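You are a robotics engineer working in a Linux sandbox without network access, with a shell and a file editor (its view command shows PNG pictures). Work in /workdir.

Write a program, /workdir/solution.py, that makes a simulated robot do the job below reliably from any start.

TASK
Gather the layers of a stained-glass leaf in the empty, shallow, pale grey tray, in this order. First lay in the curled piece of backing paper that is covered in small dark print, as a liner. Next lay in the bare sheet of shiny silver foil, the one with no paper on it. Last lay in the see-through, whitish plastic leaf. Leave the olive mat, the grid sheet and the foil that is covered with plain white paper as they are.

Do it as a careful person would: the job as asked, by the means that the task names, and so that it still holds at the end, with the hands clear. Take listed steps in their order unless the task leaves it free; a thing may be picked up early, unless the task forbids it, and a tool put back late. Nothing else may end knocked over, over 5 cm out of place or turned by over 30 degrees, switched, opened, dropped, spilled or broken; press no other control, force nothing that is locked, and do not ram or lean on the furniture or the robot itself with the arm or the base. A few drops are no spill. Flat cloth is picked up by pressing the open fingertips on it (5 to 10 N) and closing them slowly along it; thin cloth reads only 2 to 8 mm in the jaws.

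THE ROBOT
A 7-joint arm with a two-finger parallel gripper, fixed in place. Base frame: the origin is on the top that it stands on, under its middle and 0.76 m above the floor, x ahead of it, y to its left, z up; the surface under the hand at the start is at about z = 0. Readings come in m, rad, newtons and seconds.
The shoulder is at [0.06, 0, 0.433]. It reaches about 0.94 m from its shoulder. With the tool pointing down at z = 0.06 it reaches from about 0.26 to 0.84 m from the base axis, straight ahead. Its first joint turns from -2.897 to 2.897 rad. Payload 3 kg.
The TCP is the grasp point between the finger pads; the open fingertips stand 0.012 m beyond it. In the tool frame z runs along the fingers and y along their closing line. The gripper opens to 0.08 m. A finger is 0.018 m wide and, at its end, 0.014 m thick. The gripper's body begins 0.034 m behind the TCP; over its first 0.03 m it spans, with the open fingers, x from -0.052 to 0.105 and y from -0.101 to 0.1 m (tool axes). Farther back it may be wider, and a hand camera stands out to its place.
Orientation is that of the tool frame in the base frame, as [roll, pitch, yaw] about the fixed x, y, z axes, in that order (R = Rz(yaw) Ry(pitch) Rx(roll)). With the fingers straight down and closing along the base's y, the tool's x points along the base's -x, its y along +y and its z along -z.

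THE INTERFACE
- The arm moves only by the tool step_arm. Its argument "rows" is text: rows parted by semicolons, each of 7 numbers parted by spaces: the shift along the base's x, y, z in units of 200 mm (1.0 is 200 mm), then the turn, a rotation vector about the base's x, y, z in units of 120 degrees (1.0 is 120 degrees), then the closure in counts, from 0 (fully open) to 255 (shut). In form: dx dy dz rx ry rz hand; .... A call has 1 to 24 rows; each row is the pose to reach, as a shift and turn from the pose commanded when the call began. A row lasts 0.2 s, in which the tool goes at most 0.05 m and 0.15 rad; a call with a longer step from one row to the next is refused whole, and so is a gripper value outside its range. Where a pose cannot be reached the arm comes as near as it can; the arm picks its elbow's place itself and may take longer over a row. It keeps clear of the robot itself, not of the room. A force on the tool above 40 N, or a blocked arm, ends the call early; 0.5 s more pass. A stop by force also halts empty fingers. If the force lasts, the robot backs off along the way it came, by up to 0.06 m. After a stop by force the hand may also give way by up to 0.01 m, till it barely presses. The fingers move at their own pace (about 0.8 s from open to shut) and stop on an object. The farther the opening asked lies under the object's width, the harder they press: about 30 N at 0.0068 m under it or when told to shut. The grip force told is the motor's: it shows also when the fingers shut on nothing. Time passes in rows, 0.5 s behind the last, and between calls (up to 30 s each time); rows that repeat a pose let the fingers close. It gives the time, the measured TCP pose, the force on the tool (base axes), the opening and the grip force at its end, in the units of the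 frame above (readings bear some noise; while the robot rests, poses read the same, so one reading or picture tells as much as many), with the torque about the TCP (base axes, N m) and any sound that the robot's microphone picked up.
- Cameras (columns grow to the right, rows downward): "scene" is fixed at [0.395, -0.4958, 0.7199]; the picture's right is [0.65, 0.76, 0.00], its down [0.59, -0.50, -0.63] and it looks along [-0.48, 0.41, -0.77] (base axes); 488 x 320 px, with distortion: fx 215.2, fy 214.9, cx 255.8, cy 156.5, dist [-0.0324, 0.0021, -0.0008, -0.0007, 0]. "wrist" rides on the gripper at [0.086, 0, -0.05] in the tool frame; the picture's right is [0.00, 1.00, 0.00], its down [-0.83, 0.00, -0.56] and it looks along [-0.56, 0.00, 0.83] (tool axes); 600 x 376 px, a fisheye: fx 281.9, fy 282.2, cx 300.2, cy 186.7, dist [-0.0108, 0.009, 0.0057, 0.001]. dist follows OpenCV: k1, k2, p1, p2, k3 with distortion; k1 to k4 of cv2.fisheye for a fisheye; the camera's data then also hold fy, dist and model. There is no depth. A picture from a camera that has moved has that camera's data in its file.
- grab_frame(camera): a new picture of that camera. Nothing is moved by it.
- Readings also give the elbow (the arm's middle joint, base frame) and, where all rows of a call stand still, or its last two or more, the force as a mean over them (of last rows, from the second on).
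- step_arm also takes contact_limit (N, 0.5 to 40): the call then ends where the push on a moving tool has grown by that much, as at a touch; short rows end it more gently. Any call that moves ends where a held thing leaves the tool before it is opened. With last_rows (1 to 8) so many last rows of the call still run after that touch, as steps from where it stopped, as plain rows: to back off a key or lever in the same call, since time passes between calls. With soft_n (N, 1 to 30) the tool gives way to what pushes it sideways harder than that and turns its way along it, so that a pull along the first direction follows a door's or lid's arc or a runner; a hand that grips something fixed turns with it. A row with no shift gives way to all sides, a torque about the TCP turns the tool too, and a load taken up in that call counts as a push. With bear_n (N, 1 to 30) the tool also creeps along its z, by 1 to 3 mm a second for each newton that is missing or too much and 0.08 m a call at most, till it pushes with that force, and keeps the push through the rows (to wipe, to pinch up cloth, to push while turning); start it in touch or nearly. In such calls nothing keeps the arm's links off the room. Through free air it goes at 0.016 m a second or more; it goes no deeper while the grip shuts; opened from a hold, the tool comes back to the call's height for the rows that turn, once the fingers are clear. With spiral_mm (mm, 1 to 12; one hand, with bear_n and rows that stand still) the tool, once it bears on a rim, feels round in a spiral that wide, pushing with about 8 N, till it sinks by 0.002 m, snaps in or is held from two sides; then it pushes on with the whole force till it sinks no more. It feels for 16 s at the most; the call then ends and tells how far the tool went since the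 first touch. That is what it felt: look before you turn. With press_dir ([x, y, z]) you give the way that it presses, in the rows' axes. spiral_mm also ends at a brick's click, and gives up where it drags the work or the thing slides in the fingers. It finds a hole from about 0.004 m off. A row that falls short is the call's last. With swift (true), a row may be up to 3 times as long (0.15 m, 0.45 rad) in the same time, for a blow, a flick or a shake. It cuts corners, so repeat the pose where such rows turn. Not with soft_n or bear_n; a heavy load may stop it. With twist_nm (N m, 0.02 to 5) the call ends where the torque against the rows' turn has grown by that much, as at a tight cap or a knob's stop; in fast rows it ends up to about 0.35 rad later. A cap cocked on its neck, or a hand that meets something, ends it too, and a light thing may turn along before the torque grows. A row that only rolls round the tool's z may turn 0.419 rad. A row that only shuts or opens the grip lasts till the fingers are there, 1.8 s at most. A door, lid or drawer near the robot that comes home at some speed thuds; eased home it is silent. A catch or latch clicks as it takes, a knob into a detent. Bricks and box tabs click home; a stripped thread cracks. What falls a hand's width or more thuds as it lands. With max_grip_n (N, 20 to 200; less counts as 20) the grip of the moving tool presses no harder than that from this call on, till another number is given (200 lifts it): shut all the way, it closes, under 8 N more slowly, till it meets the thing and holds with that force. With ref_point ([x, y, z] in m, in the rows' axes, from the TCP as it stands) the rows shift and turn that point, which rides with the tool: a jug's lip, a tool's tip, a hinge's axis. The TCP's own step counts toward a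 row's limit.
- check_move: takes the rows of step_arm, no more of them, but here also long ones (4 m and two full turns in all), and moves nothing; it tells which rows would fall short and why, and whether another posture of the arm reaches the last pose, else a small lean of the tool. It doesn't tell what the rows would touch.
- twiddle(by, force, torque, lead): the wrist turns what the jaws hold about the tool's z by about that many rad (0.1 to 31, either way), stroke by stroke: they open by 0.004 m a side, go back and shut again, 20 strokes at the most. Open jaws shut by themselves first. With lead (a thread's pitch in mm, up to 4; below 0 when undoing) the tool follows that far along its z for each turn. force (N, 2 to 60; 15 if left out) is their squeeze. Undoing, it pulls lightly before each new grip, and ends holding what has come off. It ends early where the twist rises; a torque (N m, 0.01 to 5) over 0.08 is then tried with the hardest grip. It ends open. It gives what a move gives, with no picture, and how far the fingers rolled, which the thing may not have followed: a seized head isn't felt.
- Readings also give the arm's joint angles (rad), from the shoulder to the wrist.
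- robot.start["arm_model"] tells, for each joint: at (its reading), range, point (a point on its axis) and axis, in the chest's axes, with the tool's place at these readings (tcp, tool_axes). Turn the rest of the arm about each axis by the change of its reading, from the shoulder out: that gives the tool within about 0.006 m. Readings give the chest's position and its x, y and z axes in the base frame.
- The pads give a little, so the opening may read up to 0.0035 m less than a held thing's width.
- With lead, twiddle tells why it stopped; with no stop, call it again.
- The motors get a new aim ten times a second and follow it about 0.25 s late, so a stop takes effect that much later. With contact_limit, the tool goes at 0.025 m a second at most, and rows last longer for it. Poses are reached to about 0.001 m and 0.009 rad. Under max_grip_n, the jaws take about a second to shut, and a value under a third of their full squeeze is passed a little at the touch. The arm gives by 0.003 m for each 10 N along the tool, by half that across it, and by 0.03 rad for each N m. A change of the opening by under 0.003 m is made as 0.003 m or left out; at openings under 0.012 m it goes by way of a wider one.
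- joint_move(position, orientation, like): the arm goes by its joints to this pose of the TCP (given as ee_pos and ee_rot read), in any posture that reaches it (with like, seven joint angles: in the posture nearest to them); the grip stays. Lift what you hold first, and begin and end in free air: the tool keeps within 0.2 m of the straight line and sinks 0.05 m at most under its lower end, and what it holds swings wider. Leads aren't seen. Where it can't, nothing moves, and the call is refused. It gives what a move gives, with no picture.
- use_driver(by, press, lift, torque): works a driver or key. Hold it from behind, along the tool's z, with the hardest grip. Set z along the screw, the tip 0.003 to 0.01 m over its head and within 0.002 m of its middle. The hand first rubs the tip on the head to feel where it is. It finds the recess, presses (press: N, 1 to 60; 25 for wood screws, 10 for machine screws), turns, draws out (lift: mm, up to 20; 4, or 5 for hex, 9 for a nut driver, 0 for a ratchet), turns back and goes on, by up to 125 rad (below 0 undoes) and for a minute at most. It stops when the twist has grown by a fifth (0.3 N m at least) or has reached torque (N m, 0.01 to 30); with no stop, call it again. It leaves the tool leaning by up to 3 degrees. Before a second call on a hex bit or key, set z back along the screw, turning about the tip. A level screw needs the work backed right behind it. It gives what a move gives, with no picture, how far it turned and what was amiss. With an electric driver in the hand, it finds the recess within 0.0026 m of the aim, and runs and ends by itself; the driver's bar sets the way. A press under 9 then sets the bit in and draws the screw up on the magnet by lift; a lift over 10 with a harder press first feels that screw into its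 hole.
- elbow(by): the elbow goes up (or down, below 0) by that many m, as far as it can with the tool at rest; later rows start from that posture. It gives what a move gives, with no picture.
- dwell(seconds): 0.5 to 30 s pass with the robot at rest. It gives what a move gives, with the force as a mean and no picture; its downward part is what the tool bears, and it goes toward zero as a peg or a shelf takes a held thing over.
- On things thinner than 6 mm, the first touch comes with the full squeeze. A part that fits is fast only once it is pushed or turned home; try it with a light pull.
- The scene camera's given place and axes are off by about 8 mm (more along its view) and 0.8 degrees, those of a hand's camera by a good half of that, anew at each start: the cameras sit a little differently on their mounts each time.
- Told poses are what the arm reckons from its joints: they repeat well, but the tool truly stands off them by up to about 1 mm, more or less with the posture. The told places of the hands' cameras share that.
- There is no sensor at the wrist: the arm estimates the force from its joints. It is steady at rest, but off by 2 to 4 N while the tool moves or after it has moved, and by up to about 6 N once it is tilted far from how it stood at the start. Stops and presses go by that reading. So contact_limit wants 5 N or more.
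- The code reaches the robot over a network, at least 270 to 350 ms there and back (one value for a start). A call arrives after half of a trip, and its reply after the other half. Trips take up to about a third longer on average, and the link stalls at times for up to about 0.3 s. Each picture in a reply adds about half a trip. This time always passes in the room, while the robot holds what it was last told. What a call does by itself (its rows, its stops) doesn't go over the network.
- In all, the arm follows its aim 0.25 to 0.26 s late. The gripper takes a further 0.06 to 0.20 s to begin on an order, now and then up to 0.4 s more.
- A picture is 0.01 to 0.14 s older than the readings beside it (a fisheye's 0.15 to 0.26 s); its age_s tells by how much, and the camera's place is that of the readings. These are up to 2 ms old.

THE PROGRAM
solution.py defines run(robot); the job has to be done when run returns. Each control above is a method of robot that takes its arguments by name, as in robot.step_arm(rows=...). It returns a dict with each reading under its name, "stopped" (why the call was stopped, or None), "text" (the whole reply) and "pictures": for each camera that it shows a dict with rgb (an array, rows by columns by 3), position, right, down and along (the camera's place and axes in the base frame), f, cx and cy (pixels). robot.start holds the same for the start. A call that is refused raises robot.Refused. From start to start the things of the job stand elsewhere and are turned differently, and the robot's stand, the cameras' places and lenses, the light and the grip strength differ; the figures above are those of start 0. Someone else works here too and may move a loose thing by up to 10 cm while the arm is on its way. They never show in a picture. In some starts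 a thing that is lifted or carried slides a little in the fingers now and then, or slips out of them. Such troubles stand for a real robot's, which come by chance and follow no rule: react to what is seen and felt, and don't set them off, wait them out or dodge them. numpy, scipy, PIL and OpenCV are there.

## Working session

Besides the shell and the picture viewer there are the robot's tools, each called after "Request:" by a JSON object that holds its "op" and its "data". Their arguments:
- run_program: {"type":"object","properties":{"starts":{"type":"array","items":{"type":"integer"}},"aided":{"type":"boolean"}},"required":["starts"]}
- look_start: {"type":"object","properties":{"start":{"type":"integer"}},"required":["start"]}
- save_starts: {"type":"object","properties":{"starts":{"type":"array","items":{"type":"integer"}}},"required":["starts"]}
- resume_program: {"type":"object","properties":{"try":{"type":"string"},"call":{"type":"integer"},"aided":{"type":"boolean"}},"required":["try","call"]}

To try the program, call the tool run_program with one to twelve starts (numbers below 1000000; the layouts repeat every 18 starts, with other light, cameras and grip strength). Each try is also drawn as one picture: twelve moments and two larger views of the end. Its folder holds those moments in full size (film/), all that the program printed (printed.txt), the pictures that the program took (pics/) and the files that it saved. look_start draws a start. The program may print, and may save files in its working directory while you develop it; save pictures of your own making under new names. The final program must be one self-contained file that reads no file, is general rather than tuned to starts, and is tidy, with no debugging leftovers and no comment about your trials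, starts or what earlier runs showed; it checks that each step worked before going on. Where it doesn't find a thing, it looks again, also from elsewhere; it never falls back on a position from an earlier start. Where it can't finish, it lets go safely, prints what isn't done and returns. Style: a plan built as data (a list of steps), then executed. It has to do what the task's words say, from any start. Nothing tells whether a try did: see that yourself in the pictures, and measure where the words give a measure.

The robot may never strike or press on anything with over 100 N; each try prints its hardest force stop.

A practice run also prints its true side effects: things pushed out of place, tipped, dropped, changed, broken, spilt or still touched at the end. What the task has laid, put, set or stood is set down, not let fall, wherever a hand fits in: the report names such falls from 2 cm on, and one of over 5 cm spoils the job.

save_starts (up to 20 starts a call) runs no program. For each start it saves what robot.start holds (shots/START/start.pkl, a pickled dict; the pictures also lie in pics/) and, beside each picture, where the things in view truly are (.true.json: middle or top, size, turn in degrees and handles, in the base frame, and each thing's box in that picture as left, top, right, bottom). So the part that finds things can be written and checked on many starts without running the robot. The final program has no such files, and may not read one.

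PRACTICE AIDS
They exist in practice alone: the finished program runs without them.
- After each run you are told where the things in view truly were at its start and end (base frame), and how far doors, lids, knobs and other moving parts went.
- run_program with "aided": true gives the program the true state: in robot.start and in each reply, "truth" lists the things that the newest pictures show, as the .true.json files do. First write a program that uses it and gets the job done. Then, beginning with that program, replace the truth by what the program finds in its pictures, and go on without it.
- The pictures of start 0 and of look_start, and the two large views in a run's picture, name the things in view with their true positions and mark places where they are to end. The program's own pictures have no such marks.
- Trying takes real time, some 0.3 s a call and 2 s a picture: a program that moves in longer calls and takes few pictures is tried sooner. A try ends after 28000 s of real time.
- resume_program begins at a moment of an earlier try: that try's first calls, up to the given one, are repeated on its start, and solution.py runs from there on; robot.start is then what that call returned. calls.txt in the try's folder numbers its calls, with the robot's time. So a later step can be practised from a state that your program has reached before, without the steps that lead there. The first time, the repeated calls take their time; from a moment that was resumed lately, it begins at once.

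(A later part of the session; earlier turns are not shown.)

Request:
{"op": "run_program", "data": {"starts": [200,202,213,215], "aided": true}}

```text
start 200: the program ran to its end; ended at 696 s after 444 calls; force stops 9, the hardest at 40 N; side effects: none; picture: runs/044_start200/film.png
truly, at the start (base frame, m): printed backing paper middle [0.298, 0.165, 0.004], its own corners [[0.289, 0.118, 0.01], [0.357, 0.119, 0.001], [0.356, 0.213, 0.0], [0.287, 0.212, 0.01]], 77% lying open; marker tray middle [0.224, 0.564, 0.011], turned -170.0 degrees; flat foil piece middle [0.58, 0.1, 0.0], its own corners [[0.514, 0.045, 0.0], [0.653, 0.055, 0.0], [0.646, 0.155, 0.0], [0.507, 0.145, 0.0]], 100% lying open; uncolored acetate leaf middle [0.135, 0.402, 0.0], its own corners [[0.101, 0.393, 0.0], [0.145, 0.367, 0.0], [0.164, 0.41, 0.0], [0.127, 0.436, 0.0]], 100% lying open; brush tip cap middle [0.377, 0.229, 0.008], turned -23.0 degrees; brush tip cap middle [0.41, 0.263, 0.008], turned 176.0 degrees; marker middle [0.384, 0.274, 0.008], turned 5.0 degrees; marker middle [0.413, 0.308, 0.008], turned 176.0 degrees; brush tip cap middle [0.457, 0.265, 0.007], turned 9.0 degrees; marker middle [0.449, 0.31, 0.007], turned 9.0 degrees; marker middle [0.475, 0.261, 0.007], turned -176.0 degrees; fine tip cap middle [0.397, 0.35, 0.008], turned 28.0 degrees; brush tip cap middle [0.478, 0.216, 0.007], turned -176.0 degrees; fine tip cap middle [0.47, 0.338, 0.007], turned -176.0 degrees; fine tip cap middle [0.419, 0.385, 0.007], turned 176.0 degrees; fine tip cap middle [0.437, 0.386, 0.007], turned 9.0 degrees
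truly, at the end (base frame, m): printed backing paper middle [0.298, 0.165, 0.004], its own corners [[0.289, 0.118, 0.01], [0.357, 0.119, 0.001], [0.356, 0.213, 0.0], [0.287, 0.212, 0.01]], 77% lying open; marker tray middle [0.224, 0.564, 0.011], turned -170.0 degrees; flat foil piece middle [0.58, 0.1, 0.0], its own corners [[0.514, 0.045, 0.0], [0.653, 0.055, 0.0], [0.646, 0.155, 0.0], [0.507, 0.145, 0.0]], 100% lying open; uncolored acetate leaf middle [0.147, 0.404, 0.008], its own corners [[0.118, 0.39, 0.003], [0.161, 0.373, 0.007], [0.17, 0.418, 0.005], [0.135, 0.435, 0.008]], 100% lying open; bone folder middle [0.276, 0.388, 0.003], turned 12.0 degrees; grid paper sheet middle [0.198, 0.2, 0.0], its own corners [[-0.018, 0.06, 0.0], [0.414, 0.06, 0.0], [0.414, 0.34, 0.0], [-0.018, 0.34, 0.0]], 100% lying open; white backing paper middle [0.191, 0.195, 0.003], its own corners [[0.13, 0.134, 0.001], [0.221, 0.18, 0.018], [0.257, 0.255, 0.007], [0.11, 0.222, 0.001]], 95% lying open; crinkled foil piece middle [0.186, 0.184, 0.002], its own corners [[0.131, 0.123, 0.0], [0.243, 0.15, 0.004], [0.239, 0.244, 0.004], [0.115, 0.216, 0.001]], 100% lying open; pen pot middle [0.05, 0.585, 0.049], turned 0.0 degrees; pencil middle [-0.07, 0.4, 0.004], turned 80.0 degrees; silicone mat middle [0.233, 0.167, 0.001], its own corners [[0.184, 0.074, 0.001], [0.326, 0.118, 0.001], [0.283, 0.26, 0.001], [0.14, 0.216, 0.001]], 100% lying open; fine tip cap middle [0.397, 0.35, 0.008], turned 28.0 degrees; marker middle [0.384, 0.274, 0.008], turned 5.0 degrees; fine tip cap middle [0.419, 0.385, 0.007], turned 176.0 degrees; marker middle [0.413, 0.308, 0.008], turned 176.0 degrees; brush tip cap middle [0.377, 0.229, 0.008], turned -23.0 degrees
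truly, parts that move: alcohol spray bottle trigger turns from 0 (shut) to 20 (open) degrees: -0 at the start, -0 to -0 on the way, -0 at the end

start 202: the program ran to its end; ended at 359 s after 249 calls; force stops 5, the hardest at 40 N; side effects: none; picture: runs/044_start202/film.png
truly, at the start (base frame, m): printed backing paper middle [0.248, 0.165, 0.004], its own corners [[0.239, 0.118, 0.01], [0.307, 0.119, 0.001], [0.306, 0.213, 0.0], [0.237, 0.212, 0.01]], 77% lying open; marker tray middle [0.195, 0.565, 0.011], turned 175.0 degrees; flat foil piece middle [0.53, 0.1, 0.0], its own corners [[0.464, 0.045, 0.0], [0.603, 0.055, 0.0], [0.596, 0.155, 0.0], [0.457, 0.145, 0.0]], 100% lying open; uncolored acetate leaf middle [0.085, 0.402, 0.0], its own corners [[0.051, 0.393, 0.0], [0.095, 0.367, 0.0], [0.114, 0.41, 0.0], [0.077, 0.436, 0.0]], 100% lying open; alcohol spray bottle trigger middle [0.419, 0.59, 0.18], turned to -0.0 degrees (shut 0.0, open 20.0); lid middle [0.34, 0.59, 0.066], turned 0.0 degrees; bone folder middle [0.213, 0.39, 0.003], turned 8.0 degrees; fine tip cap middle [0.347, 0.35, 0.008], turned 28.0 degrees; fine tip cap middle [0.369, 0.385, 0.007], turned 176.0 degrees; fine tip cap middle [0.387, 0.386, 0.007], turned 9.0 degrees; marker middle [0.363, 0.308, 0.008], turned 176.0 degrees; marker middle [0.334, 0.274, 0.008], turned 5.0 degrees; bead jar middle [0.34, 0.59, 0.034], turned 0.0 degrees; marker middle [0.399, 0.31, 0.007], turned 9.0 degrees; alcohol spray bottle middle [0.45, 0.59, 0.112], turned 0.0 degrees; fine tip cap middle [0.42, 0.338, 0.007], turned -176.0 degrees
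truly, at the end (base frame, m): printed backing paper middle [0.248, 0.165, 0.004], its own corners [[0.239, 0.118, 0.01], [0.307, 0.119, 0.001], [0.306, 0.213, 0.0], [0.237, 0.212, 0.01]], 77% lying open; marker tray middle [0.195, 0.565, 0.011], turned 175.0 degrees; flat foil piece middle [0.53, 0.1, 0.0], its own corners [[0.464, 0.045, 0.0], [0.603, 0.055, 0.0], [0.596, 0.155, 0.0], [0.457, 0.145, 0.0]], 100% lying open; uncolored acetate leaf middle [0.108, 0.319, 0.005], its own corners [[0.098, 0.351, 0.001], [0.075, 0.308, 0.005], [0.118, 0.292, 0.004], [0.141, 0.328, 0.004]], 100% lying open; grid paper sheet middle [0.148, 0.2, 0.0], its own corners [[-0.068, 0.06, 0.0], [0.364, 0.06, 0.0], [0.364, 0.34, 0.0], [-0.068, 0.34, 0.0]], 100% lying open; white backing paper middle [0.141, 0.195, 0.003], its own corners [[0.08, 0.134, 0.001], [0.171, 0.18, 0.018], [0.207, 0.255, 0.007], [0.06, 0.222, 0.001]], 95% lying open; bone folder middle [0.227, 0.388, 0.003], turned 10.0 degrees; crinkled foil piece middle [0.136, 0.184, 0.002], its own corners [[0.081, 0.123, 0.0], [0.193, 0.15, 0.004], [0.189, 0.244, 0.004], [0.065, 0.216, 0.001]], 100% lying open; silicone mat middle [0.183, 0.167, 0.001], its own corners [[0.134, 0.074, 0.001], [0.276, 0.118, 0.001], [0.233, 0.26, 0.001], [0.09, 0.216, 0.001]], 100% lying open; marker middle [0.334, 0.274, 0.008], turned 95.0 degrees; brush tip cap middle [0.327, 0.229, 0.008], turned -104.0 degrees; fine tip cap middle [0.347, 0.35, 0.008], turned 84.0 degrees; pencil middle [-0.12, 0.4, 0.004], turned 80.0 degrees; marker middle [0.363, 0.308, 0.008], turned 176.0 degrees; fine tip cap middle [0.369, 0.385, 0.007], turned 176.0 degrees; pen pot middle [0.0, 0.585, 0.049], turned 0.0 degrees
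truly, parts that move: alcohol spray bottle trigger turns from 0 (shut) to 20 (open) degrees: -0 at the start, -0 to -0 on the way, -0 at the end

start 213: the program ran to its end; ended at 683 s after 454 calls; force stops 11, the hardest at 40 N; side effects: none; picture: runs/044_start213/film.png
truly, at the start (base frame, m): printed backing paper middle [0.298, 0.165, 0.004], its own corners [[0.289, 0.118, 0.01], [0.357, 0.119, 0.001], [0.356, 0.213, 0.0], [0.287, 0.212, 0.01]], 77% lying open; marker tray middle [0.214, 0.562, 0.011], turned -85.0 degrees; flat foil piece middle [0.58, 0.1, 0.0], its own corners [[0.514, 0.045, 0.0], [0.653, 0.055, 0.0], [0.646, 0.155, 0.0], [0.507, 0.145, 0.0]], 100% lying open; uncolored acetate leaf middle [0.135, 0.402, 0.0], its own corners [[0.101, 0.393, 0.0], [0.145, 0.367, 0.0], [0.164, 0.41, 0.0], [0.127, 0.436, 0.0]], 100% lying open; bone folder middle [0.263, 0.39, 0.003], turned 8.0 degrees; fine tip cap middle [0.397, 0.35, 0.008], turned 28.0 degrees; marker middle [0.384, 0.274, 0.008], turned 5.0 degrees; marker middle [0.413, 0.308, 0.008], turned 176.0 degrees; fine tip cap middle [0.419, 0.385, 0.007], turned 176.0 degrees; fine tip cap middle [0.437, 0.386, 0.007], turned 9.0 degrees; brush tip cap middle [0.41, 0.263, 0.008], turned 176.0 degrees; marker middle [0.449, 0.31, 0.007], turned 9.0 degrees; brush tip cap middle [0.377, 0.229, 0.008], turned -23.0 degrees; fine tip cap middle [0.47, 0.338, 0.007], turned -176.0 degrees; brush tip cap middle [0.457, 0.265, 0.007], turned 9.0 degrees; marker middle [0.475, 0.261, 0.007], turned -176.0 degrees
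truly, at the end (base frame, m): printed backing paper middle [0.298, 0.165, 0.004], its own corners [[0.289, 0.118, 0.01], [0.357, 0.119, 0.001], [0.356, 0.213, 0.0], [0.287, 0.212, 0.01]], 77% lying open; marker tray middle [0.214, 0.562, 0.011], turned -85.0 degrees; flat foil piece middle [0.58, 0.1, 0.0], its own corners [[0.514, 0.045, 0.0], [0.653, 0.055, 0.0], [0.646, 0.155, 0.0], [0.507, 0.145, 0.0]], 100% lying open; uncolored acetate leaf middle [0.151, 0.404, 0.007], its own corners [[0.122, 0.393, 0.017], [0.158, 0.376, 0.011], [0.178, 0.409, 0.003], [0.149, 0.43, 0.019]], 88% lying open; bone folder middle [0.279, 0.388, 0.003], turned 14.0 degrees; grid paper sheet middle [0.198, 0.2, 0.0], its own corners [[-0.018, 0.06, 0.0], [0.414, 0.06, 0.0], [0.414, 0.34, 0.0], [-0.018, 0.34, 0.0]], 100% lying open; white backing paper middle [0.191, 0.195, 0.003], its own corners [[0.13, 0.134, 0.001], [0.221, 0.18, 0.018], [0.257, 0.255, 0.007], [0.11, 0.222, 0.001]], 95% lying open; pen pot middle [0.05, 0.585, 0.049], turned 0.0 degrees; crinkled foil piece middle [0.186, 0.184, 0.002], its own corners [[0.131, 0.123, 0.0], [0.243, 0.15, 0.004], [0.239, 0.244, 0.004], [0.115, 0.216, 0.001]], 100% lying open; pencil middle [-0.07, 0.4, 0.004], turned 80.0 degrees; silicone mat middle [0.233, 0.167, 0.001], its own corners [[0.184, 0.074, 0.001], [0.326, 0.118, 0.001], [0.283, 0.26, 0.001], [0.14, 0.216, 0.001]], 100% lying open; marker middle [0.384, 0.274, 0.008], turned 5.0 degrees; marker middle [0.413, 0.308, 0.008], turned 176.0 degrees; brush tip cap middle [0.377, 0.229, 0.008], turned -23.0 degrees; brush tip cap middle [0.41, 0.263, 0.008], turned 176.0 degrees; glue bottle middle [-0.05, 0.6, 0.088], turned 0.0 degrees
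truly, parts that move: alcohol spray bottle trigger turns from 0 (shut) to 20 (open) degrees: -0 at the start, -0 to -0 on the way, -0 at the end

start 215: the program ran to its end; ended at 631 s after 402 calls; force stops 58, the hardest at 40 N; side effects: none; picture: runs/044_start215/film.png
truly, at the start (base frame, m): printed backing paper middle [0.298, 0.115, 0.004], its own corners [[0.289, 0.068, 0.01], [0.357, 0.069, 0.001], [0.356, 0.163, 0.0], [0.287, 0.162, 0.01]], 77% lying open; marker tray middle [0.243, 0.524, 0.011], turned -89.0 degrees; flat foil piece middle [0.58, 0.05, 0.0], its own corners [[0.514, -0.005, 0.0], [0.653, 0.005, 0.0], [0.646, 0.105, 0.0], [0.507, 0.095, 0.0]], 100% lying open; uncolored acetate leaf middle [0.135, 0.352, 0.0], its own corners [[0.101, 0.343, 0.0], [0.145, 0.317, 0.0], [0.164, 0.36, 0.0], [0.127, 0.386, 0.0]], 100% lying open; glue stick middle [-0.12, 0.56, 0.049], turned 0.0 degrees; glue bottle middle [-0.05, 0.55, 0.088], turned 0.0 degrees; tape dispenser middle [-0.27, 0.545, 0.036], turned 0.0 degrees; embossing folder cover middle [-0.3, 0.372, 0.049], turned to -0.0 degrees (shut 0.0, open 99.0); press bed middle [-0.3, 0.375, 0.04], slid to 0.0 (shut 0.0, open 0.23); pen pot middle [0.05, 0.535, 0.049], turned 0.0 degrees; pencil middle [-0.07, 0.35, 0.004], turned 80.0 degrees; eraser middle [-0.12, 0.235, 0.006], turned 15.0 degrees; embossing press middle [-0.415, 0.375, 0.059], turned 0.0 degrees; press crank middle [-0.415, 0.249, 0.103], turned to 0.0 degrees (shut 0.0, open 360.0)
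truly, at the end (base frame, m): printed backing paper middle [0.298, 0.115, 0.004], its own corners [[0.289, 0.068, 0.01], [0.357, 0.069, 0.001], [0.356, 0.163, 0.0], [0.287, 0.162, 0.01]], 77% lying open; marker tray middle [0.243, 0.524, 0.011], turned -89.0 degrees; flat foil piece middle [0.58, 0.05, 0.0], its own corners [[0.514, -0.005, 0.0], [0.653, 0.005, 0.0], [0.646, 0.105, 0.0], [0.507, 0.095, 0.0]], 100% lying open; uncolored acetate leaf middle [0.138, 0.353, 0.005], its own corners [[0.105, 0.348, 0.003], [0.141, 0.318, 0.003], [0.165, 0.358, 0.002], [0.134, 0.387, 0.006]], 100% lying open; bone folder middle [0.276, 0.339, 0.003], turned 9.0 degrees; pen pot middle [0.05, 0.535, 0.049], turned 0.0 degrees; grid paper sheet middle [0.198, 0.15, 0.0], its own corners [[-0.018, 0.01, 0.0], [0.414, 0.01, 0.0], [0.414, 0.29, 0.0], [-0.018, 0.29, 0.0]], 100% lying open; white backing paper middle [0.191, 0.145, 0.003], its own corners [[0.13, 0.084, 0.001], [0.221, 0.13, 0.018], [0.257, 0.205, 0.007], [0.11, 0.172, 0.001]], 95% lying open; pencil middle [-0.07, 0.35, 0.004], turned 80.0 degrees; crinkled foil piece middle [0.186, 0.134, 0.002], its own corners [[0.131, 0.073, 0.0], [0.243, 0.1, 0.004], [0.239, 0.194, 0.004], [0.115, 0.166, 0.001]], 100% lying open; silicone mat middle [0.233, 0.117, 0.001], its own corners [[0.184, 0.024, 0.001], [0.326, 0.068, 0.001], [0.283, 0.21, 0.001], [0.14, 0.166, 0.001]], 100% lying open; fine tip cap middle [0.397, 0.3, 0.008], turned 28.0 degrees; marker middle [0.384, 0.224, 0.008], turned 5.0 degrees; fine tip cap middle [0.419, 0.335, 0.007], turned 176.0 degrees; glue bottle middle [-0.05, 0.55, 0.088], turned 0.0 degrees; marker middle [0.413, 0.258, 0.008], turned 176.0 degrees
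truly, parts that move: embossing folder cover turns from 0 (shut) to 99 (open) degrees: -0 at the start, -0 to -0 on the way, -0 at the end; press bed slides from 0 (shut) to 230 (open) mm: 0 at the start, 0 to 0 on the way, 0 at the end; press crank turns from 0 (shut) to 360 (open) degrees: 0 at the start, 0 to 0 on the way, 0 at the end; alcohol spray bottle trigger turns from 0 (shut) to 20 (open) degrees: -0 at the start, -0 to -0 on the way, -0 at the end
```

```bash
cd /workdir; for s in 200 202 213 215; do echo "-- $s"; cut -c1-130 runs/044_start$s/trials.txt; done
```

```text
-- 200
roll1 ok   side4 stops0 z43 top54 o0.76 w27.1 d[13,0] 13.4/5 13.3/8 13.1/9
bear ok   side-2 stops0 z48 top58 o0.7 w27.4 d[16,-1] 14.4/-0 12.9/13 13.5/6 18.6/-0?
w50soft ok   side15 stops0 z41 top54 o0.73 w24.1 d[17,0] 13.6/-1 13.2/2 13.5/8 25.1/1?
cur FAIL side-30 stops1 z4 top8 o1.0 w27.1 d[-3,5] 13.5/4 13.6/1 14.7/2! 13.2/18 13.9/2 13.9/3 13.7/4
w50 ok   side-29 stops0 z44 top58 o0.64 w23.8 d[15,-2] 13.5/3 13.3/10 13.5/8 18.9/1?
w42 ok   side1 stops0 z33 top54 o0.6 w19.5 d[14,-4] 13.3/9 13.2/14 13.2/9 20.0/0?
slow ok   side2 stops1 z35 top63 o0.6 w27.1 d[12,-5] 14.7/1 12.9/31 13.3/-1! 13.4/1 13.7/2
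soft ok   side-33 stops1 z47 top60 o0.65 w27.1 d[15,0] 13.9/1 13.9/0! 13.1/33 13.6/2 14.0/3
roll0 ok   side-34 stops0 z49 top62 o0.67 w27.4 d[16,-2] 13.4/4 13.3/10 13.8/10
roll1 FAIL side11 stops0 z7 top13 o1.0 w27.1 d[6,-11] 13.1/4 13.0/9 13.3/10
bear ok   side18 stops1 z37 top50 o0.85 w27.1 d[10,-4] 13.7/2! 13.2/12 17.5/1?
w50soft FAIL side-33 stops0 z6 top12 o1.0 w23.8 d[5,2] 13.7/2 13.8/2 13.5/10
cur ok   side4 stops0 z48 top60 o0.61 w26.7 d[16,0] 13.0/17 13.0/10 13.0/6
w50 ok   side-1 stops0 z43 top56 o0.61 w23.8 d[16,0] 13.2/4 13.0/8 13.3/7
w42 ok   side5 stops0 z36 top51 o0.6 w19.5 d[16,-2] 13.3/8 13.2/13 13.2/9 22.4/0?
slow ok   side-24 stops0 z50 top64 o0.65 w28.1 d[15,0] 14.3/-1 13.1/10 13.1/13 13.2/8
soft FAIL side9 stops0 z6 top12 o1.0 w27.7 d[-8,-2] 13.3/3 13.2/4 13.2/6
roll0 ok   side-30 stops0 z39 top59 o0.63 w27.1 d[9,6] 13.6/1 13.4/25 13.8/3
roll1 FAIL side9 stops0 z6 top12 o1.0 w27.1 d[-29,-5] 13.2/4 13.2/9 13.1/11 17.3/0?
bear ok   side5 stops0 z49 top60 o0.62 w27.1 d[15,-2] 13.0/9 13.0/13
w50soft ok   side-14 stops0 z44 top58 o0.6 w23.8 d[15,1] 13.9/1 13.4/5 13.5/4
cur ok   side-20 stops0 z51 top65 o0.61 w27.1 d[14,0] 14.7/0 13.0/3 12.9/9 13.0/11
w50 ok   side-31 stops0 z47 top64 o0.5 w23.4 d[13,-1] 13.1/7 13.1/10 13.3/8
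w42 ok   side-14 stops0 z37 top57 o0.69 w20.1 d[13,-3] 13.3/2 13.2/8 13.3/10
slow FAIL side11 stops0 z6 top12 o1.0 w27.1 d[-1,-9] 13.2/3 13.1/9 13.5/4
soft ok   side11 stops0 z37 top61 o0.63 w27.4 d[11,-3] 14.8/-0 13.4/1 12.9/28 13.0/11 13.2/12 18.4/1?
roll0 ok   side5 stops1 z33 top66 o0.58 w27.7 d[10,-4] 14.8/-1 13.6/-0 13.6/0! 13.5/5 13.6/5
roll1 ok   side-17 stops0 z46 top66 o0.65 w27.7 d[10,3] 13.0/5 12.9/9 13.2/8
bear ok   side-19 stops0 z46 top63 o0.63 w27.4 d[11,3] 13.0/9 13.4/9
w50soft FAIL side-12 stops0 z7 top16 o1.0 w23.8 d[7,0] 14.0/-0 13.8/2 13.8/4
cur ok   side1 stops1 z43 top58 o0.74 w27.1 d[12,-2] 13.2/7 13.2/0! 13.0/13 13.4/11 15.6/-1?
w50 ok   side-23 stops0 z46 top63 o0.52 w23.8 d[13,1] 14.8/0 13.1/5 13.1/9 12.9/14
w42 FAIL side-24 stops3 z7 top16 o1.0 w41.9 d[7,3] 13.5/18 15.4/0! 13.9/1! 13.0/35 13.8/-1!
slow FAIL side19 stops0 z8 top16 o1.0 w27.4 d[12,-7] 14.4/0 13.2/6 13.2/9 13.2/10 17.3/-0?
soft ok   side-7 stops0 z46 top63 o0.66 w27.1 d[12,1] 14.3/-2 13.3/-1 13.2/0 13.2/6
roll0 ok   side-30 stops0 z41 top58 o0.59 w27.4 d[7,7] 13.4/1 13.2/6 13.3/8
-- 202
w50soft FAIL side-26 stops1 z0 top0 o1.0 w23.0 d[-2,-2] 14.5/0 13.2/4 13.5/2 13.3/4! 13.0/15 13.0/14
cur ok   side1 stops0 z44 top55 o0.78 w27.0 d[15,-3] 13.1/2 12.7/9 13.1/9 17.6/2?
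w50 ok   side-14 stops0 z40 top53 o0.64 w23.5 d[15,-2] 14.7/1 13.0/4 13.0/8 13.1/12 17.4/2?
w42 FAIL side-5 stops0 z3 top8 o1.0 w19.8 d[-4,-8] 12.8/3 12.7/12 12.8/12 25.8/1?
slow ok   side-27 stops0 z50 top64 o0.68 w27.5 d[15,0] 13.0/5 13.0/10 13.3/10
soft FAIL side12 stops0 z4 top9 o1.0 w27.2 d[-4,-7] 13.3/1 13.0/9 13.1/8 20.9/1?
roll0 FAIL side-19 stops4 z4 top9 o1.0 w58.0 d[-1,2] 13.2/11 15.2/1! 13.9/2! 13.8/3! 14.0/1!
roll1 ok   side10 stops0 z40 top53 o0.77 w27.5 d[11,-2] 12.8/1 12.7/10 13.0/10
bear ok   side-6 stops0 z51 top64 o0.62 w27.0 d[14,1] 12.8/4 13.2/9
w50soft ok   side15 stops0 z41 top55 o0.63 w23.8 d[16,1] 13.4/0 13.0/14 13.4/7
cur ok   side20 stops0 z39 top51 o0.81 w27.0 d[11,-4] 13.0/6 13.0/10 12.9/20
w50 ok   side4 stops0 z43 top60 o0.65 w23.5 d[16,-1] 13.0/14 13.1/3 13.4/3
w42 ok   side-11 stops0 z39 top57 o0.52 w19.5 d[15,-1] 14.7/2 13.2/3 13.1/2 13.3/10
slow FAIL side20 stops0 z5 top10 o1.0 w26.5 d[-12,-27] 13.4/1 13.2/12 13.2/10
soft FAIL side8 stops0 z5 top10 o1.0 w26.7 d[-5,-9] 13.1/1 12.8/14 13.3/6
roll0 ok   side-27 stops0 z48 top68 o0.63 w26.2 d[13,0] 13.0/45 13.0/8 13.3/7
roll1 ok   side-22 stops0 z51 top66 o0.66 w26.7 d[15,1] 13.2/5 12.7/11 12.7/11 13.0/10
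bear ok   side-18 stops0 z50 top65 o0.63 w26.7 d[16,0] 13.0/8 13.2/8
w50soft FAIL side17 stops0 z6 top11 o1.0 w23.5 d[-4,-82] 14.8/2 13.3/0 13.1/18 13.2/7 18.7/2?
ERR the place is out of reach
ERR the place is out of reach
ERR the place is out of reach
ERR the place is out of reach
ERR the place is out of reach
ERR the place is out of reach
ERR the place is out of reach
ERR the place is out of reach
ERR the place is out of reach
ERR the place is out of reach
ERR the place is out of reach
ERR the place is out of reach
ERR the place is out of reach
ERR the place is out of reach
ERR the place is out of reach
ERR the place is out of reach
ERR the place is out of reach
-- 213
w50soft FAIL side14 stops0 z5 top11 o1.0 w22.4 d[-4,2] 13.3/1 13.1/5 13.3/7
cur FAIL side4 stops1 z5 top10 o1.0 w27.6 d[-5,-4] 13.1/4 12.8/26 13.3/1! 12.9/12 13.1/20
w50 FAIL side-7 stops2 z5 top12 o1.0 w24.0 d[2,0] 13.0/5 12.9/16 13.6/4? 13.4/8 15.4/2! 13.5/17 13.6/6! 13.1/27 13.7/5
w42 FAIL side-24 stops2 z4 top10 o1.0 w18.4 d[0,1] 13.5/3 13.7/1 13.5/7! 13.2/28 13.7/3! 13.3/11 13.3/8
slow FAIL side9 stops0 z5 top12 o1.0 w29.2 d[-4,-8] 13.0/11 12.7/32 13.9/4
soft ok   side2 stops0 z51 top67 o0.59 w26.4 d[15,-3] 13.1/1 12.9/7 13.1/8
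roll0 ok   side-14 stops1 z50 top65 o0.61 w26.4 d[15,0] 13.1/15 13.3/2! 13.1/22 13.2/11
roll1 ok   side-19 stops0 z50 top63 o0.66 w28.0 d[14,1] 13.1/3 12.9/9 13.3/8
bear ok   side-8 stops0 z45 top62 o0.77 w26.4 d[12,0] 13.0/11 13.4/9
w50soft ok   side-33 stops0 z48 top66 o0.51 w22.4 d[12,1] 14.7/-0 13.2/0 13.1/6 13.5/5
cur ok   side-23 stops0 z50 top62 o0.64 w27.8 d[15,3] 13.2/0 12.9/8 12.9/8
w50 FAIL side8 stops0 z4 top12 o1.0 w22.4 d[8,-2] 13.3/1 13.1/9 14.4/5? 13.6/10 13.5/10 13.6/10
w42 ok   side-6 stops0 z32 top55 o0.7 w18.6 d[11,-1] 13.2/3 13.1/7 14.4/2? 13.8/11 13.8/11 13.6/10
slow ok   side-31 stops0 z31 top63 o0.34 w26.2 d[25,8] 13.0/3 12.9/8 13.4/9
soft FAIL side-32 stops0 z7 top16 o0.98 w27.4 d[10,4] 14.5/1 13.8/3 13.7/3 15.2/2? 14.7/6 14.5/6 14.4/8
roll0 FAIL side-10 stops3 z8 top17 o0.98 w27.6 d[9,-14] 13.3/2 12.9/10 13.2/1! 13.6/3 13.5/1! 14.4/2! 13.3/10 12.7/19 13.6/2 13.1/
roll1 FAIL side19 stops0 z8 top20 o1.0 w28.0 d[8,0] 13.1/3 13.0/10 12.9/9
bear FAIL side-25 stops0 z8 top18 o0.98 w29.0 d[7,-15] 12.7/8 13.2/6
w50soft FAIL side-16 stops0 z7 top17 o1.0 w24.4 d[9,-4] 14.3/2 13.2/5 13.1/4 13.1/6
cur FAIL side-3 stops0 z7 top18 o0.96 w28.2 d[6,-3] 13.2/2 13.0/8 13.2/8
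w50 ok   side17 stops0 z33 top61 o0.34 w23.0 d[19,4] 14.3/3 13.4/4 13.3/6 13.5/6
w42 FAIL side-24 stops0 z12 top37 o0.74 w19.6 d[18,17] 13.5/4 13.2/9 13.8/1? 13.4/6 13.3/6
slow FAIL side-20 stops0 z7 top18 o0.88 w27.6 d[11,2] 13.7/1 12.9/4 12.8/9 13.1/9
soft FAIL side16 stops0 z7 top18 o0.89 w27.8 d[11,2] 14.4/0 13.2/2 13.0/5 13.1/6
roll0 FAIL side-30 stops0 z8 top19 o0.87 w27.8 d[13,-6] 13.2/4 13.0/11 13.3/10
roll1 FAIL side9 stops0 z7 top18 o0.9 w27.6 d[7,10] 13.2/5 13.0/9 13.1/9
bear FAIL side-16 stops0 z7 top19 o0.91 w28.0 d[9,-10] 14.5/1 12.9/8 13.3/11
w50soft FAIL side-26 stops0 z7 top17 o0.94 w22.6 d[10,-9] 13.4/0 12.9/6 12.9/5 13.0/16
cur FAIL side-26 stops0 z7 top18 o0.9 w27.6 d[31,7] 13.9/3 13.5/8 13.6/4
w50 ok   side-25 stops0 z30 top60 o0.31 w24.4 d[24,5] 14.4/0 13.1/7 13.0/8 13.4/6
w42 FAIL side0 stops1 z7 top21 o0.85 w18.8 d[10,-1] 13.1/5 12.8/8 13.7/3! 14.0/5 13.4/4
slow FAIL side1 stops0 z7 top20 o0.89 w27.6 d[11,-2] 13.4/3 13.5/2 13.8/2
soft FAIL side14 stops0 z7 top19 o0.9 w27.8 d[9,1] 13.6/0 13.1/4 13.5/6
roll0 FAIL side-25 stops0 z7 top20 o0.89 w27.8 d[13,-5] 13.2/4 13.0/9 13.3/10
roll1 FAIL side-31 stops0 z7 top20 o0.89 w28.8 d[9,-1] 13.4/1 13.0/8 13.0/6
bear FAIL side4 stops1 z7 top21 o0.89 w28.4 d[11,7] 14.5/1 13.1/3! 13.1/6
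-- 215
roll1 ok   side-8 stops0 z47 top58 o0.65 w26.7 d[16,0] 14.6/-0 12.9/6 12.9/9 12.9/10
bear ok   side-17 stops1 z48 top61 o0.66 w26.6 d[16,-3] 14.6/-1 13.3/-0! 13.3/7
w50soft FAIL side-8 stops0 z3 top6 o1.0 w25.3 d[2,0] 13.6/-1 13.6/0 13.5/4
cur FAIL side14 stops1 z4 top9 o1.0 w27.0 d[-3,-1] 13.3/-0 12.8/30 13.5/0! 12.9/2 13.0/-0 13.3/3
w50 FAIL side3 stops4 z4 top9 o1.0 w49.9 d[1,3] 14.7/-0 13.5/0 13.2/1! 14.0/-2! 14.4/-1! 14.1/-0!
w42 FAIL side18 stops4 z4 top9 o1.0 w41.9 d[2,1] 13.6/1 13.2/2! 14.1/1! 14.3/0! 14.3/2!
slow FAIL side-1 stops4 z4 top9 o1.0 w57.9 d[-2,-1] 13.2/1 14.4/1! 13.1/-1! 13.9/-1! 13.2/-2!
soft ok   side-34 stops0 z47 top60 o0.68 w27.0 d[16,-1] 13.3/-1 13.2/0 13.2/9
roll0 ok   side-33 stops2 z47 top60 o0.67 w27.4 d[16,-5] 13.3/12 13.3/0! 13.0/26 13.1/-0! 13.1/10 13.2/12
roll1 FAIL side19 stops0 z4 top12 o1.0 w26.6 d[4,10] 13.2/0 13.0/8 13.0/4
bear FAIL side20 stops2 z4 top12 o1.0 w32.2 d[1,13] 14.6/0 13.4/-0! 13.5/2!
w50soft ok   side-2 stops0 z39 top55 o0.71 w23.0 d[13,0] 14.3/0 13.4/1 13.4/1 13.4/6
cur FAIL side-31 stops4 z5 top11 o1.0 w58.1 d[-2,2] 13.2/7 14.1/-1! 14.9/1! 14.4/0! 14.1/0!
w50 FAIL side4 stops5 z5 top11 o1.0 w51.0 d[-1,1] 13.1/1! 13.3/1! 13.2/2! 14.2/1! 13.6/-1!
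w42 ok   side-0 stops0 z35 top49 o0.72 w19.5 d[14,-1] 13.3/2 13.0/28 14.3/2
slow FAIL side3 stops3 z4 top9 o1.0 w57.8 d[2,2] 14.6/-0 14.1/0 13.2/1 13.2/-1! 13.2/-1! 12.9/-0!
soft FAIL side-2 stops1 z5 top11 o1.0 w26.9 d[-9,-5] 14.5/-1 13.1/-0! 12.8/5 13.3/6
roll0 FAIL side11 stops3 z5 top11 o1.0 w57.8 d[2,0] 14.8/-0 13.0/29 13.2/-1! 14.4/-0! 13.1/25 13.0/0!
roll1 FAIL side12 stops0 z5 top11 o1.0 w26.9 d[-8,-8] 14.6/-0 12.9/5 12.8/9 13.5/5
bear ok   side2 stops1 z43 top59 o0.68 w27.0 d[10,2] 13.4/-1! 12.9/21
w50soft ok   side-15 stops0 z43 top61 o0.59 w22.9 d[12,4] 13.6/-0 13.4/-1 13.8/2
cur FAIL side-25 stops2 z6 top11 o1.0 w58.2 d[0,-1] 13.3/0 13.2/-0! 13.9/-0! 12.8/26 12.9/17
w50 ok   side-22 stops1 z41 top57 o0.58 w22.7 d[12,4] 14.5/-0 13.0/1 14.7/0! 13.0/13 13.0/2 13.2/6
w42 ok   side10 stops1 z36 top49 o0.77 w18.9 d[14,-2] 14.8/-1 13.2/3 13.5/1! 13.0/2 13.0/5 13.7/2
slow ok   side6 stops0 z40 top52 o0.86 w28.0 d[9,0] 14.7/-1 13.0/3 13.0/8 13.8/3
soft ok   side-8 stops1 z38 top52 o0.74 w26.6 d[8,0] 13.2/-1 12.8/18 13.2/3! 13.6/1 14.0/2
roll0 ok   side1 stops1 z39 top51 o0.78 w26.6 d[10,-2] 13.4/0 13.2/0! 13.1/18 13.5/1
roll1 ok   side-4 stops1 z40 top54 o0.74 w26.2 d[9,0] 14.8/-1 12.8/5 12.8/11 12.8/28 13.3/4!
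bear ok   side-16 stops2 z37 top61 o0.66 w26.7 d[8,0] 14.7/-1 13.9/-0! 13.4/2!
w50soft ok   side-30 stops0 z38 top52 o0.69 w23.4 d[11,2] 13.5/3 13.3/6 13.3/5
cur ok   side-1 stops1 z40 top52 o0.84 w27.0 d[11,-1] 14.8/-1 12.8/12 13.3/0! 13.0/13 13.1/22
w50 ok   side-11 stops1 z43 top56 o0.64 w23.7 d[14,1] 13.1/3 13.1/0! 12.7/25 13.5/2
w42 ok   side-8 stops0 z38 top56 o0.59 w19.4 d[14,-1] 14.4/-0 12.9/35 13.3/2 13.5/4
slow FAIL side16 stops4 z5 top10 o1.0 w58.4 d[0,0] 14.5/1 13.3/0 14.3/-1! 13.1/2! 13.2/-2! 13.1/1!
soft FAIL side-17 stops3 z5 top10 o1.0 w33.6 d[1,1] 14.3/-1 13.1/3 13.0/8 13.0/2! 13.1/4 13.4/0! 13.1/8 14.1/1!
roll0 FAIL side-18 stops3 z5 top10 o1.0 w57.6 d[0,2] 14.6/1 13.7/2 13.5/1! 14.7/1! 13.5/1 14.7/1!
```

```bash
cd /workdir; for d in runs/01[0-7]*; do if grep -q "for pitch,roll in" $d/solution.py 2>/dev/null; then echo $d; cut -c1-120 $d/printed.txt | head -40; fi; done | head -90; cat dev/e11.py | tail -14
```

```text
runs/012_start22
runs/014_start20
runs/014_start23
runs/014_start27
    ty = unit(yaw+90); g = np.array([-0.011,va])-w/2*ty
    turnto(a,at(g[0]+0.04,g[1]+0.02,0.08),70,yaw,pitch1=pitch,g=counts(w)); turnto(a,at(g[0]+0.004,g[1]+0.004,0.035),yaw,yaw,0.02,pitch,pitch); a.snap('pre')
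    turnto(a,at(*g,0.0205),yaw,yaw,0.008,pitch,pitch); L(a,'down','printed'); a.snap('down')
    if v==1:
        n=8; p=[]
        for k in range(1,n+1):
            y=yaw+(90-yaw)*k/n; A=np.array([-0.011+0.021*k/n,va-0.004*k/n]); p.append((at(*(A-w/2*unit(y+90)),0.0205-0.002*k/n),tool(y,pitch*(1-k/n)),a.g))
        a.send(p); L(a,'turned','printed'); a.snap('turned'); yaw,pitch=90,0
    for ww in (0.04,0.02,0.006):
        glide(a,a.p,ww,5); L(a,'close','printed'); a.snap('close')
    turnto(a,a.p+[0.005,0.003,0.015],yaw,yaw,0.005,pitch,pitch); turnto(a,at(0.07,0.04,0.1),yaw,90,0.02,pitch,0); L(a,'up','printed'); a.snap('up')
    tc,tyaw = tray(a); p = tc+0.028*unit(tyaw)-0.043*unit(tyaw+90)
    turnto(a,[p[0],p[1],0.10], 90, 180+tyaw); a.move([p[0],p[1],0.06], step=0.015); a.move([p[0],p[1],0.021], step=0.01); glide(a,a.p,0.048,8); a.move(a.p+[0,0,0.05],step=0.015)
    turnto(a,[tc[0],tc[1]-0.02,0.17],180+tyaw,90); a.snap('tray'); L(a,'done','printed'); print(tc, [ (n,t['centre']) for n,t in a.truth.items() if 'white' in n or 'mat' in n or 'crinkled' in n])
```

```bash
cd /workdir; ls runs/012_start22 runs/014_start20; grep -l "^-- " runs/01*/*.txt; for f in $(grep -l "^-- " runs/01*/*.txt | head -3); do echo $f; cut -c1-110 $f | head -42; done
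```

```text
runs/012_start22:
calls.txt
film
film.png
log.txt
pics
printed.txt
solution.py

runs/014_start20:
calls.txt
film
film.png
log.txt
pics
printed.txt
solution.py
runs/013_start20/log.txt
runs/013_start23/log.txt
runs/014_start20/log.txt
runs/014_start23/log.txt
runs/014_start27/log.txt
runs/013_start20/log.txt
-- pos
above    t7.5 cz18.0 z17.7 roll-1 F[0. 0. 0.] T[0. 0. 0.] w58.0 g0.2 
down     t8.8 cz15.0 z15.5 roll-1 F[-0.2  0.2 -0.6] T[ 0.01 -0.05  0.04] w58.0 g0.1 
down     t9.8 cz14.0 z14.4 roll-1 F[ 0.   0.  -0.9] T[ 0.06 -0.01  0.02] w58.0 g0.0 
down     t10.8 cz13.0 z13.2 roll-1 F[ 0.3 -0.3 -1.2] T[0.12 0.02 0.03] w58.0 g0.0 
down     t11.8 cz12.0 z12.4 roll-1 F[ 0.2  0.  -1. ] T[ 0.15 -0.04  0.05] w58.0 g0.1 
down     t12.8 cz11.0 z12.3 roll-1 F[-0.3  0.7  3. ] T[ 0.08 -0.13  0.05] w58.0 g0.1 
down     t13.8 cz10.0 z12.3 roll-1 F[-0.8  0.4  4.8] T[0.06 0.05 0.06] w58.0 g0.1 
rest     t15.0 cz10.0 z12.3 roll-1 F[-1.1  0.4  5. ] T[0.06 0.04 0.05] w58.0 g0.2 
close    t16.4 cz10.0 z12.1 roll-1 F[-0.3  0.   6.5] T[0.21 0.11 0.07] w52.9 g0.0 
close    t17.5 cz12.3 z12.3 roll-1 F[ 0.2 -1.   0.8] T[ 0.38 -0.03  0.01] w47.9 g0.1 stopped in row 1: the for
close    t19.0 cz12.3 z12.3 roll-1 F[ 0.1 -1.   0.2] T[ 0.38 -0.01  0.01] w42.8 g0.1 
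close    t20.4 cz12.3 z12.3 roll-1 F[ 0.3 -0.7 -0.4] T[ 0.31 -0.03  0.02] w37.8 g0.0 
close    t21.8 cz12.3 z12.3 roll-1 F[ 0.7 -0.8 -0.7] T[ 0.31  0.08 -0.02] w32.8 g0.1 
close    t23.2 cz12.3 z12.3 roll-1 F[ 1.  -0.9 -0.8] T[ 0.32  0.1  -0.01] w28.1 g0.0 
clock: 23.2
ee_pos: [0.4505, -0.0401, 0.0123]
ee_rot: [-3.141, 0.0, -1.571]
wrist_force: [0.4, -1.4, -0.3]
mean force: [0.26, -1.3, -0.18]
ft_torque: [0.08, -0.01, -0.03]
gripper_width: 0.0281
gripper_force: 0.0
joint angles: [-0.099, 0.744, 0.065, 2.522, 0.344, -0.131, -1.963]
elbow: [0.3339, -0.022, 0.61]
joints allow a turn about the tool's z of: [4.887, -3.142]
chest position: [-0.0, -0.0, 0.433]
chest axes: [[1.0, 0.0, 0.0], [0.0, 1.0, 0.0], [0.0, 0.0, 1.0]]
stops so far: 1, the hardest at 40 N
open     t24.7 cz12.3 z12.3 roll-1 F[ 0.9 -0.9 -0.9] T[0.31 0.09 0.  ] w37.8 g0.1 
open     t26.1 cz12.3 z12.3 roll-1 F[ 0.8 -0.9 -0.9] T[0.3  0.07 0.  ] w47.9 g0.1 
open     t27.5 cz12.3 z12.3 roll-1 F[ 0.9 -0.9 -0.9] T[ 0.31  0.09 -0.01] w58.0 g0.0 
open     t28.9 cz12.3 z12.3 roll-1 F[ 1.1 -0.9 -0.6] T[ 0.3   0.12 -0.02] w68.0 g0.0 
up       t30.0 cz22.3 z22.1 roll-1 F[ 0.8 -1.1 -0.8] T[ 0.3   0.11 -0.17] w68.0 g0.0 
-- pos1
above    t32.9 cz18.0 z18.1 roll+2 F[0. 0. 0.] T[0. 0. 0.] w58.0 g0.0 
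down     t34.5 cz10.0 z12.3 roll-1 F[-0.2  1.5  6.6] T[ 0.06  0.17 -0.01] w58.0 g0.1 
rest     t35.8 cz10.0 z12.3 roll-1 F[-0.1  1.7  5.6] T[ 0.07 -0.02  0.02] w58.0 g0.0 
close    t37.2 cz10.0 z12.3 roll+0 F[0.1 1.2 6.6] T[ 0.08  0.12 -0.05] w52.9 g0.0 
close    t38.6 cz10.0 z12.3 roll+0 F[-0.1  0.3  6.7] T[-0.02  0.18  0.03] w47.5 g0.1 
close    t40.1 cz10.0 z12.0 roll+0 F[0.4 0.2 6.9] T[-0.05  0.01  0.03] w42.5 g0.0 
close    t41.3 cz12.0 z12.0 roll+0 F[-0.3  1.4  6.2] T[-0.18  0.04 -0.01] w38.5 g0.1 stopped in row 1: the for
runs/013_start23/log.txt
-- pos
above    t7.6 cz18.0 z18.1 roll+4 F[0. 0. 0.] T[0. 0. 0.] w58.0 g0.0 
down     t8.8 cz15.0 z15.3 roll+2 F[ 0.6  0.2 -0.4] T[-0.02 -0.01 -0.03] w58.0 g0.0 
down     t9.9 cz14.0 z14.3 roll+2 F[ 0.3  0.  -0.4] T[ 0.02 -0.02  0.01] w58.0 g0.1 
down     t11.0 cz13.0 z13.3 roll+2 F[-0.2 -0.3 -0.6] T[ 0.08 -0.12  0.02] w58.0 g0.1 
down     t12.1 cz12.0 z12.7 roll+2 F[ 0.  -0.5 -0.1] T[ 0.07 -0.14  0.  ] w58.0 g0.2 
down     t13.2 cz11.0 z12.6 roll+1 F[-0.8 -0.3  2.6] T[ 0.07 -0.11  0.02] w58.0 g0.1 
down     t14.3 cz10.0 z12.6 roll+1 F[-2.  -0.2  5.7] T[ 0.05 -0.18  0.01] w58.0 g0.0 
rest     t15.5 cz10.0 z12.6 roll+1 F[-1.9 -0.3  5.6] T[ 0.05 -0.17  0.01] w58.0 g0.0 
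close    t17.0 cz10.0 z12.5 roll+1 F[ 0.1 -0.5  4.7] T[ 0.03 -0.04  0.03] w52.8 g0.1 
close    t18.5 cz10.0 z12.5 roll-0 F[-1.2  0.2  4.5] T[ 0.2  -0.21  0.06] w47.7 g0.1 
close    t20.0 cz10.0 z12.5 roll-2 F[ 0.  -0.4  5.9] T[ 0.18  0.03 -0.02] w42.6 g0.0 
close    t21.2 cz12.5 z12.5 roll-2 F[ 0.3 -1.3  0.4] T[0.18 0.02 0.02] w37.8 g0.8 stopped in row 1: the force 
close    t22.7 cz12.5 z12.5 roll-2 F[-0.3 -0.8 -1.4] T[ 0.35 -0.02  0.09] w32.9 g0.1 
close    t24.3 cz12.5 z12.5 roll-2 F[-0.2 -0.8 -1.4] T[ 0.36 -0.03  0.08] w27.9 g0.0 
clock: 24.3
ee_pos: [0.4501, -0.0395, 0.0125]
ee_rot: [-3.14, 0.0, -1.573]
wrist_force: [0.2, -2.6, 0.3]
mean force: [0.16, -2.62, 0.25]
ft_torque: [0.45, 0.07, 0.05]
gripper_width: 0.0279
gripper_force: 0.0
joint angles: [-0.099, 0.742, 0.066, 2.525, 0.344, -0.133, -1.96]
elbow: [0.333, -0.0222, 0.6099]
joints allow a turn about the tool's z of: [4.887, -3.142]
chest position: [0.0001, -0.0001, 0.433]
chest axes: [[1.0, 0.0, 0.0], [0.0, 1.0, 0.0], [0.0, 0.0, 1.0]]
stops so far: 1, the hardest at 40 N
open     t26.2 cz12.5 z12.5 roll-2 F[-0.2 -0.7 -1.4] T[ 0.35 -0.03  0.08] w37.8 g0.1 
open     t27.7 cz12.5 z12.5 roll-2 F[-0.3 -0.9 -1.5] T[ 0.34 -0.04  0.09] w47.9 g0.1 
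open     t29.1 cz12.5 z12.5 roll-2 F[-0.3 -0.9 -1.4] T[ 0.35 -0.03  0.1 ] w57.8 g0.0 
open     t30.6 cz12.5 z12.5 roll-2 F[-0.3 -0.8 -1.4] T[ 0.38 -0.03  0.09] w67.8 g0.0 
up       t31.7 cz22.5 z22.4 roll-2 F[-0.2  0.3 -2.3] T[ 0.05 -0.07  0.12] w67.8 g0.1 
-- pos1
above    t34.8 cz18.0 z17.9 roll-0 F[0. 0. 0.] T[0. 0. 0.] w57.8 g0.1 
STOP stopped in row 4: the force on the tool passed its limit at 40 N (the readings are from after the stop); 
down     t36.7 cz12.6 z12.6 roll-0 F[0.8 0.5 0.6] T[-0.2   0.24  0.03] w57.8 g0.2 stopped in row 4: the force 
rest     t38.0 cz12.6 z12.6 roll-2 F[0.8 0.5 0.5] T[-0.2   0.23  0.03] w57.8 g0.1 
close    t39.5 cz12.6 z12.6 roll-2 F[0.8 0.5 0.5] T[-0.2   0.24  0.03] w52.8 g0.0 
close    t41.0 cz12.6 z12.6 roll-2 F[0.8 0.5 0.4] T[-0.21  0.24  0.03] w47.9 g0.0 
close    t42.5 cz12.6 z12.6 roll-2 F[0.7 0.5 0.4] T[-0.21  0.24  0.03] w42.8 g0.0 
runs/014_start20/log.txt
-- 0 0.7
down     t10.0 cz9.2 z12.2 roll+1 pit+2 F[-3.7  0.4  8.8] T[ 0.05 -0.25  0.12] w57.6 g0.0 
slide    t11.5 cz12.4 z12.4 roll+4 pit+0 F[-1.  -0.9 -0.7] T[ 0.23 -0.14  0.2 ] w42.5 g0.1 stopped in row 3:
again    t13.4 cz9.2 z12.2 roll-1 pit+0 F[ 0.4 -1.3  7.1] T[ 0.26 -0.1   0.2 ] w27.4 g0.0 
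slide    t16.1 cz9.2 z12.2 roll-1 pit+0 F[-1.5 -0.9  0.7] T[ 0.11 -0.16  0.12] w57.6 g0.1 
-- 1 0
down     t21.2 cz9.4 z12.5 roll-1 pit+18 F[-2.7  1.  10.2] T[-0.04  0.22  0.01] w57.6 g0.2 
slide    t22.4 cz12.5 z12.5 roll-1 pit+16 F[-0.7 -0.6  0.7] T[-0.02  0.05  0.03] w52.6 g0.1 stopped in row 1:
again    t24.5 cz9.4 z12.2 roll+1 pit+14 F[0.4 0.5 8.6] T[-0.08  0.13  0.12] w27.7 g0.1 
slide    t27.1 cz9.4 z12.3 roll+1 pit+14 F[-0.3  0.4 -0.1] T[-0.14  0.07  0.06] w57.6 g0.1 
-- 1 0.7
down     t32.3 cz9.4 z12.1 roll-1 pit+16 F[-1.4  1.5  8.2] T[ 0.17 -0.19  0.02] w57.6 g0.0 
slide    t33.4 cz12.2 z12.2 roll+2 pit+17 F[-1.5 -0.8  0.4] T[ 0.13 -0.29 -0.03] w52.6 g0.0 stopped in row 1:
STOP stopped in row 1: the force on the tool passed its limit at 40 N (the readings are from after the stop); 
again    t34.8 cz12.2 z12.2 roll+2 pit+17 F[-0.9  0.1 -1. ] T[ 0.07 -0.23  0.01] w27.7 g0.2 stopped in row 1:
slide    t37.0 cz12.2 z12.4 roll-0 pit+17 F[-0.4  0.4 -0.8] T[ 0.   -0.08 -0.14] w58.3 g0.0 
-- 2 0
down     t41.9 cz9.5 z12.4 roll-0 pit+35 F[-1.3  0.8  8.4] T[0.17 0.06 0.01] w58.3 g0.1 
slide    t43.2 cz12.4 z12.4 roll+2 pit+31 F[-0.4 -0.6 -0.4] T[ 0.04 -0.1  -0.03] w48.2 g0.0 stopped in row 2:
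STOP stopped in row 1: the force on the tool passed its limit at 40 N (the readings are from after the stop); 
again    t44.5 cz12.4 z12.4 roll+2 pit+31 F[ 1.1 -0.8  2. ] T[0.14 0.04 0.01] w37.1 g0.2 stopped in row 1:
slide    t47.1 cz12.4 z12.5 roll+1 pit+32 F[ 0.8 -0.9  0.7] T[0.12 0.05 0.  ] w58.3 g0.1 
-- 2 0.7
down     t52.1 cz9.5 z12.5 roll+1 pit+33 F[-3.3  0.3  9.3] T[ 0.17 -0.13  0.1 ] w57.6 g0.1 
slide    t54.0 cz12.6 z12.6 roll+2 pit+31 F[-0.1 -0.6  0. ] T[-0.01  0.07  0.05] w33.1 g0.3 stopped in row 5:
again    t56.1 cz9.5 z12.6 roll+1 pit+33 F[ 2.2 -3.5  6.7] T[0.   0.17 0.06] w28.1 g0.0 
slide    t58.7 cz9.5 z12.6 roll+2 pit+31 F[-0.2  0.9  0.1] T[-0.17  0.09  0.07] w58.3 g0.0 
-- 4 0.7
down     t64.0 cz9.8 z13.0 roll+6 pit+70 F[-3.2 -0.4  8.1] T[ 0.17 -0.3   0.07] w58.0 g0.1 
slide    t65.6 cz12.8 z12.8 roll+2 pit+68 F[0.7 0.3 1.4] T[ 0.11  0.07 -0.03] w42.8 g0.1 stopped in row 3:
again    t67.4 cz9.8 z12.8 roll+0 pit+68 F[0.5 0.5 9.1] T[ 0.17  0.08 -0.08] w27.4 g0.1 
slide    t70.0 cz9.8 z12.8 roll+0 pit+68 F[ 0.8 -0.1  0.8] T[0.16 0.14 0.04] w58.0 g0.1 
-- -2 0.7
down     t75.2 cz9.5 z12.5 roll+6 pit-26 F[-3.6  0.6  7.5] T[-0.07 -0.34  0.  ] w57.6 g0.1 
slide    t77.2 cz12.3 z12.3 roll+2 pit-28 F[-1.   1.4  0.2] T[-0.07 -0.22 -0.01] w33.1 g0.0 stopped in row 5:
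again    t79.0 cz9.5 z12.2 roll+1 pit-24 F[0.2 1.2 7.1] T[-0.14 -0.14  0.02] w28.4 g0.3 
slide    t82.2 cz9.5 z12.3 roll+1 pit-24 F[-1.6  0.2  1. ] T[ 0.17 -0.17 -0.05] w58.0 g0.2 
-- 8 0
down     t87.2 cz10.5 z13.4 roll-1 pit+133 F[-2.5 -1.6  8.8] T[ 0.07 -0.12  0.13] w57.6 g0.1 
slide    t89.6 cz10.5 z13.3 roll+2 pit+133 F[ 0.6 -0.5 10.2] T[ 0.24 -0.18  0.07] w27.7 g0.1 
slide    t92.3 cz10.5 z13.3 roll+1 pit+129 F[ 0.7 -1.7  0.7] T[ 0.1  -0.12  0.07] w58.0 g0.1 
```

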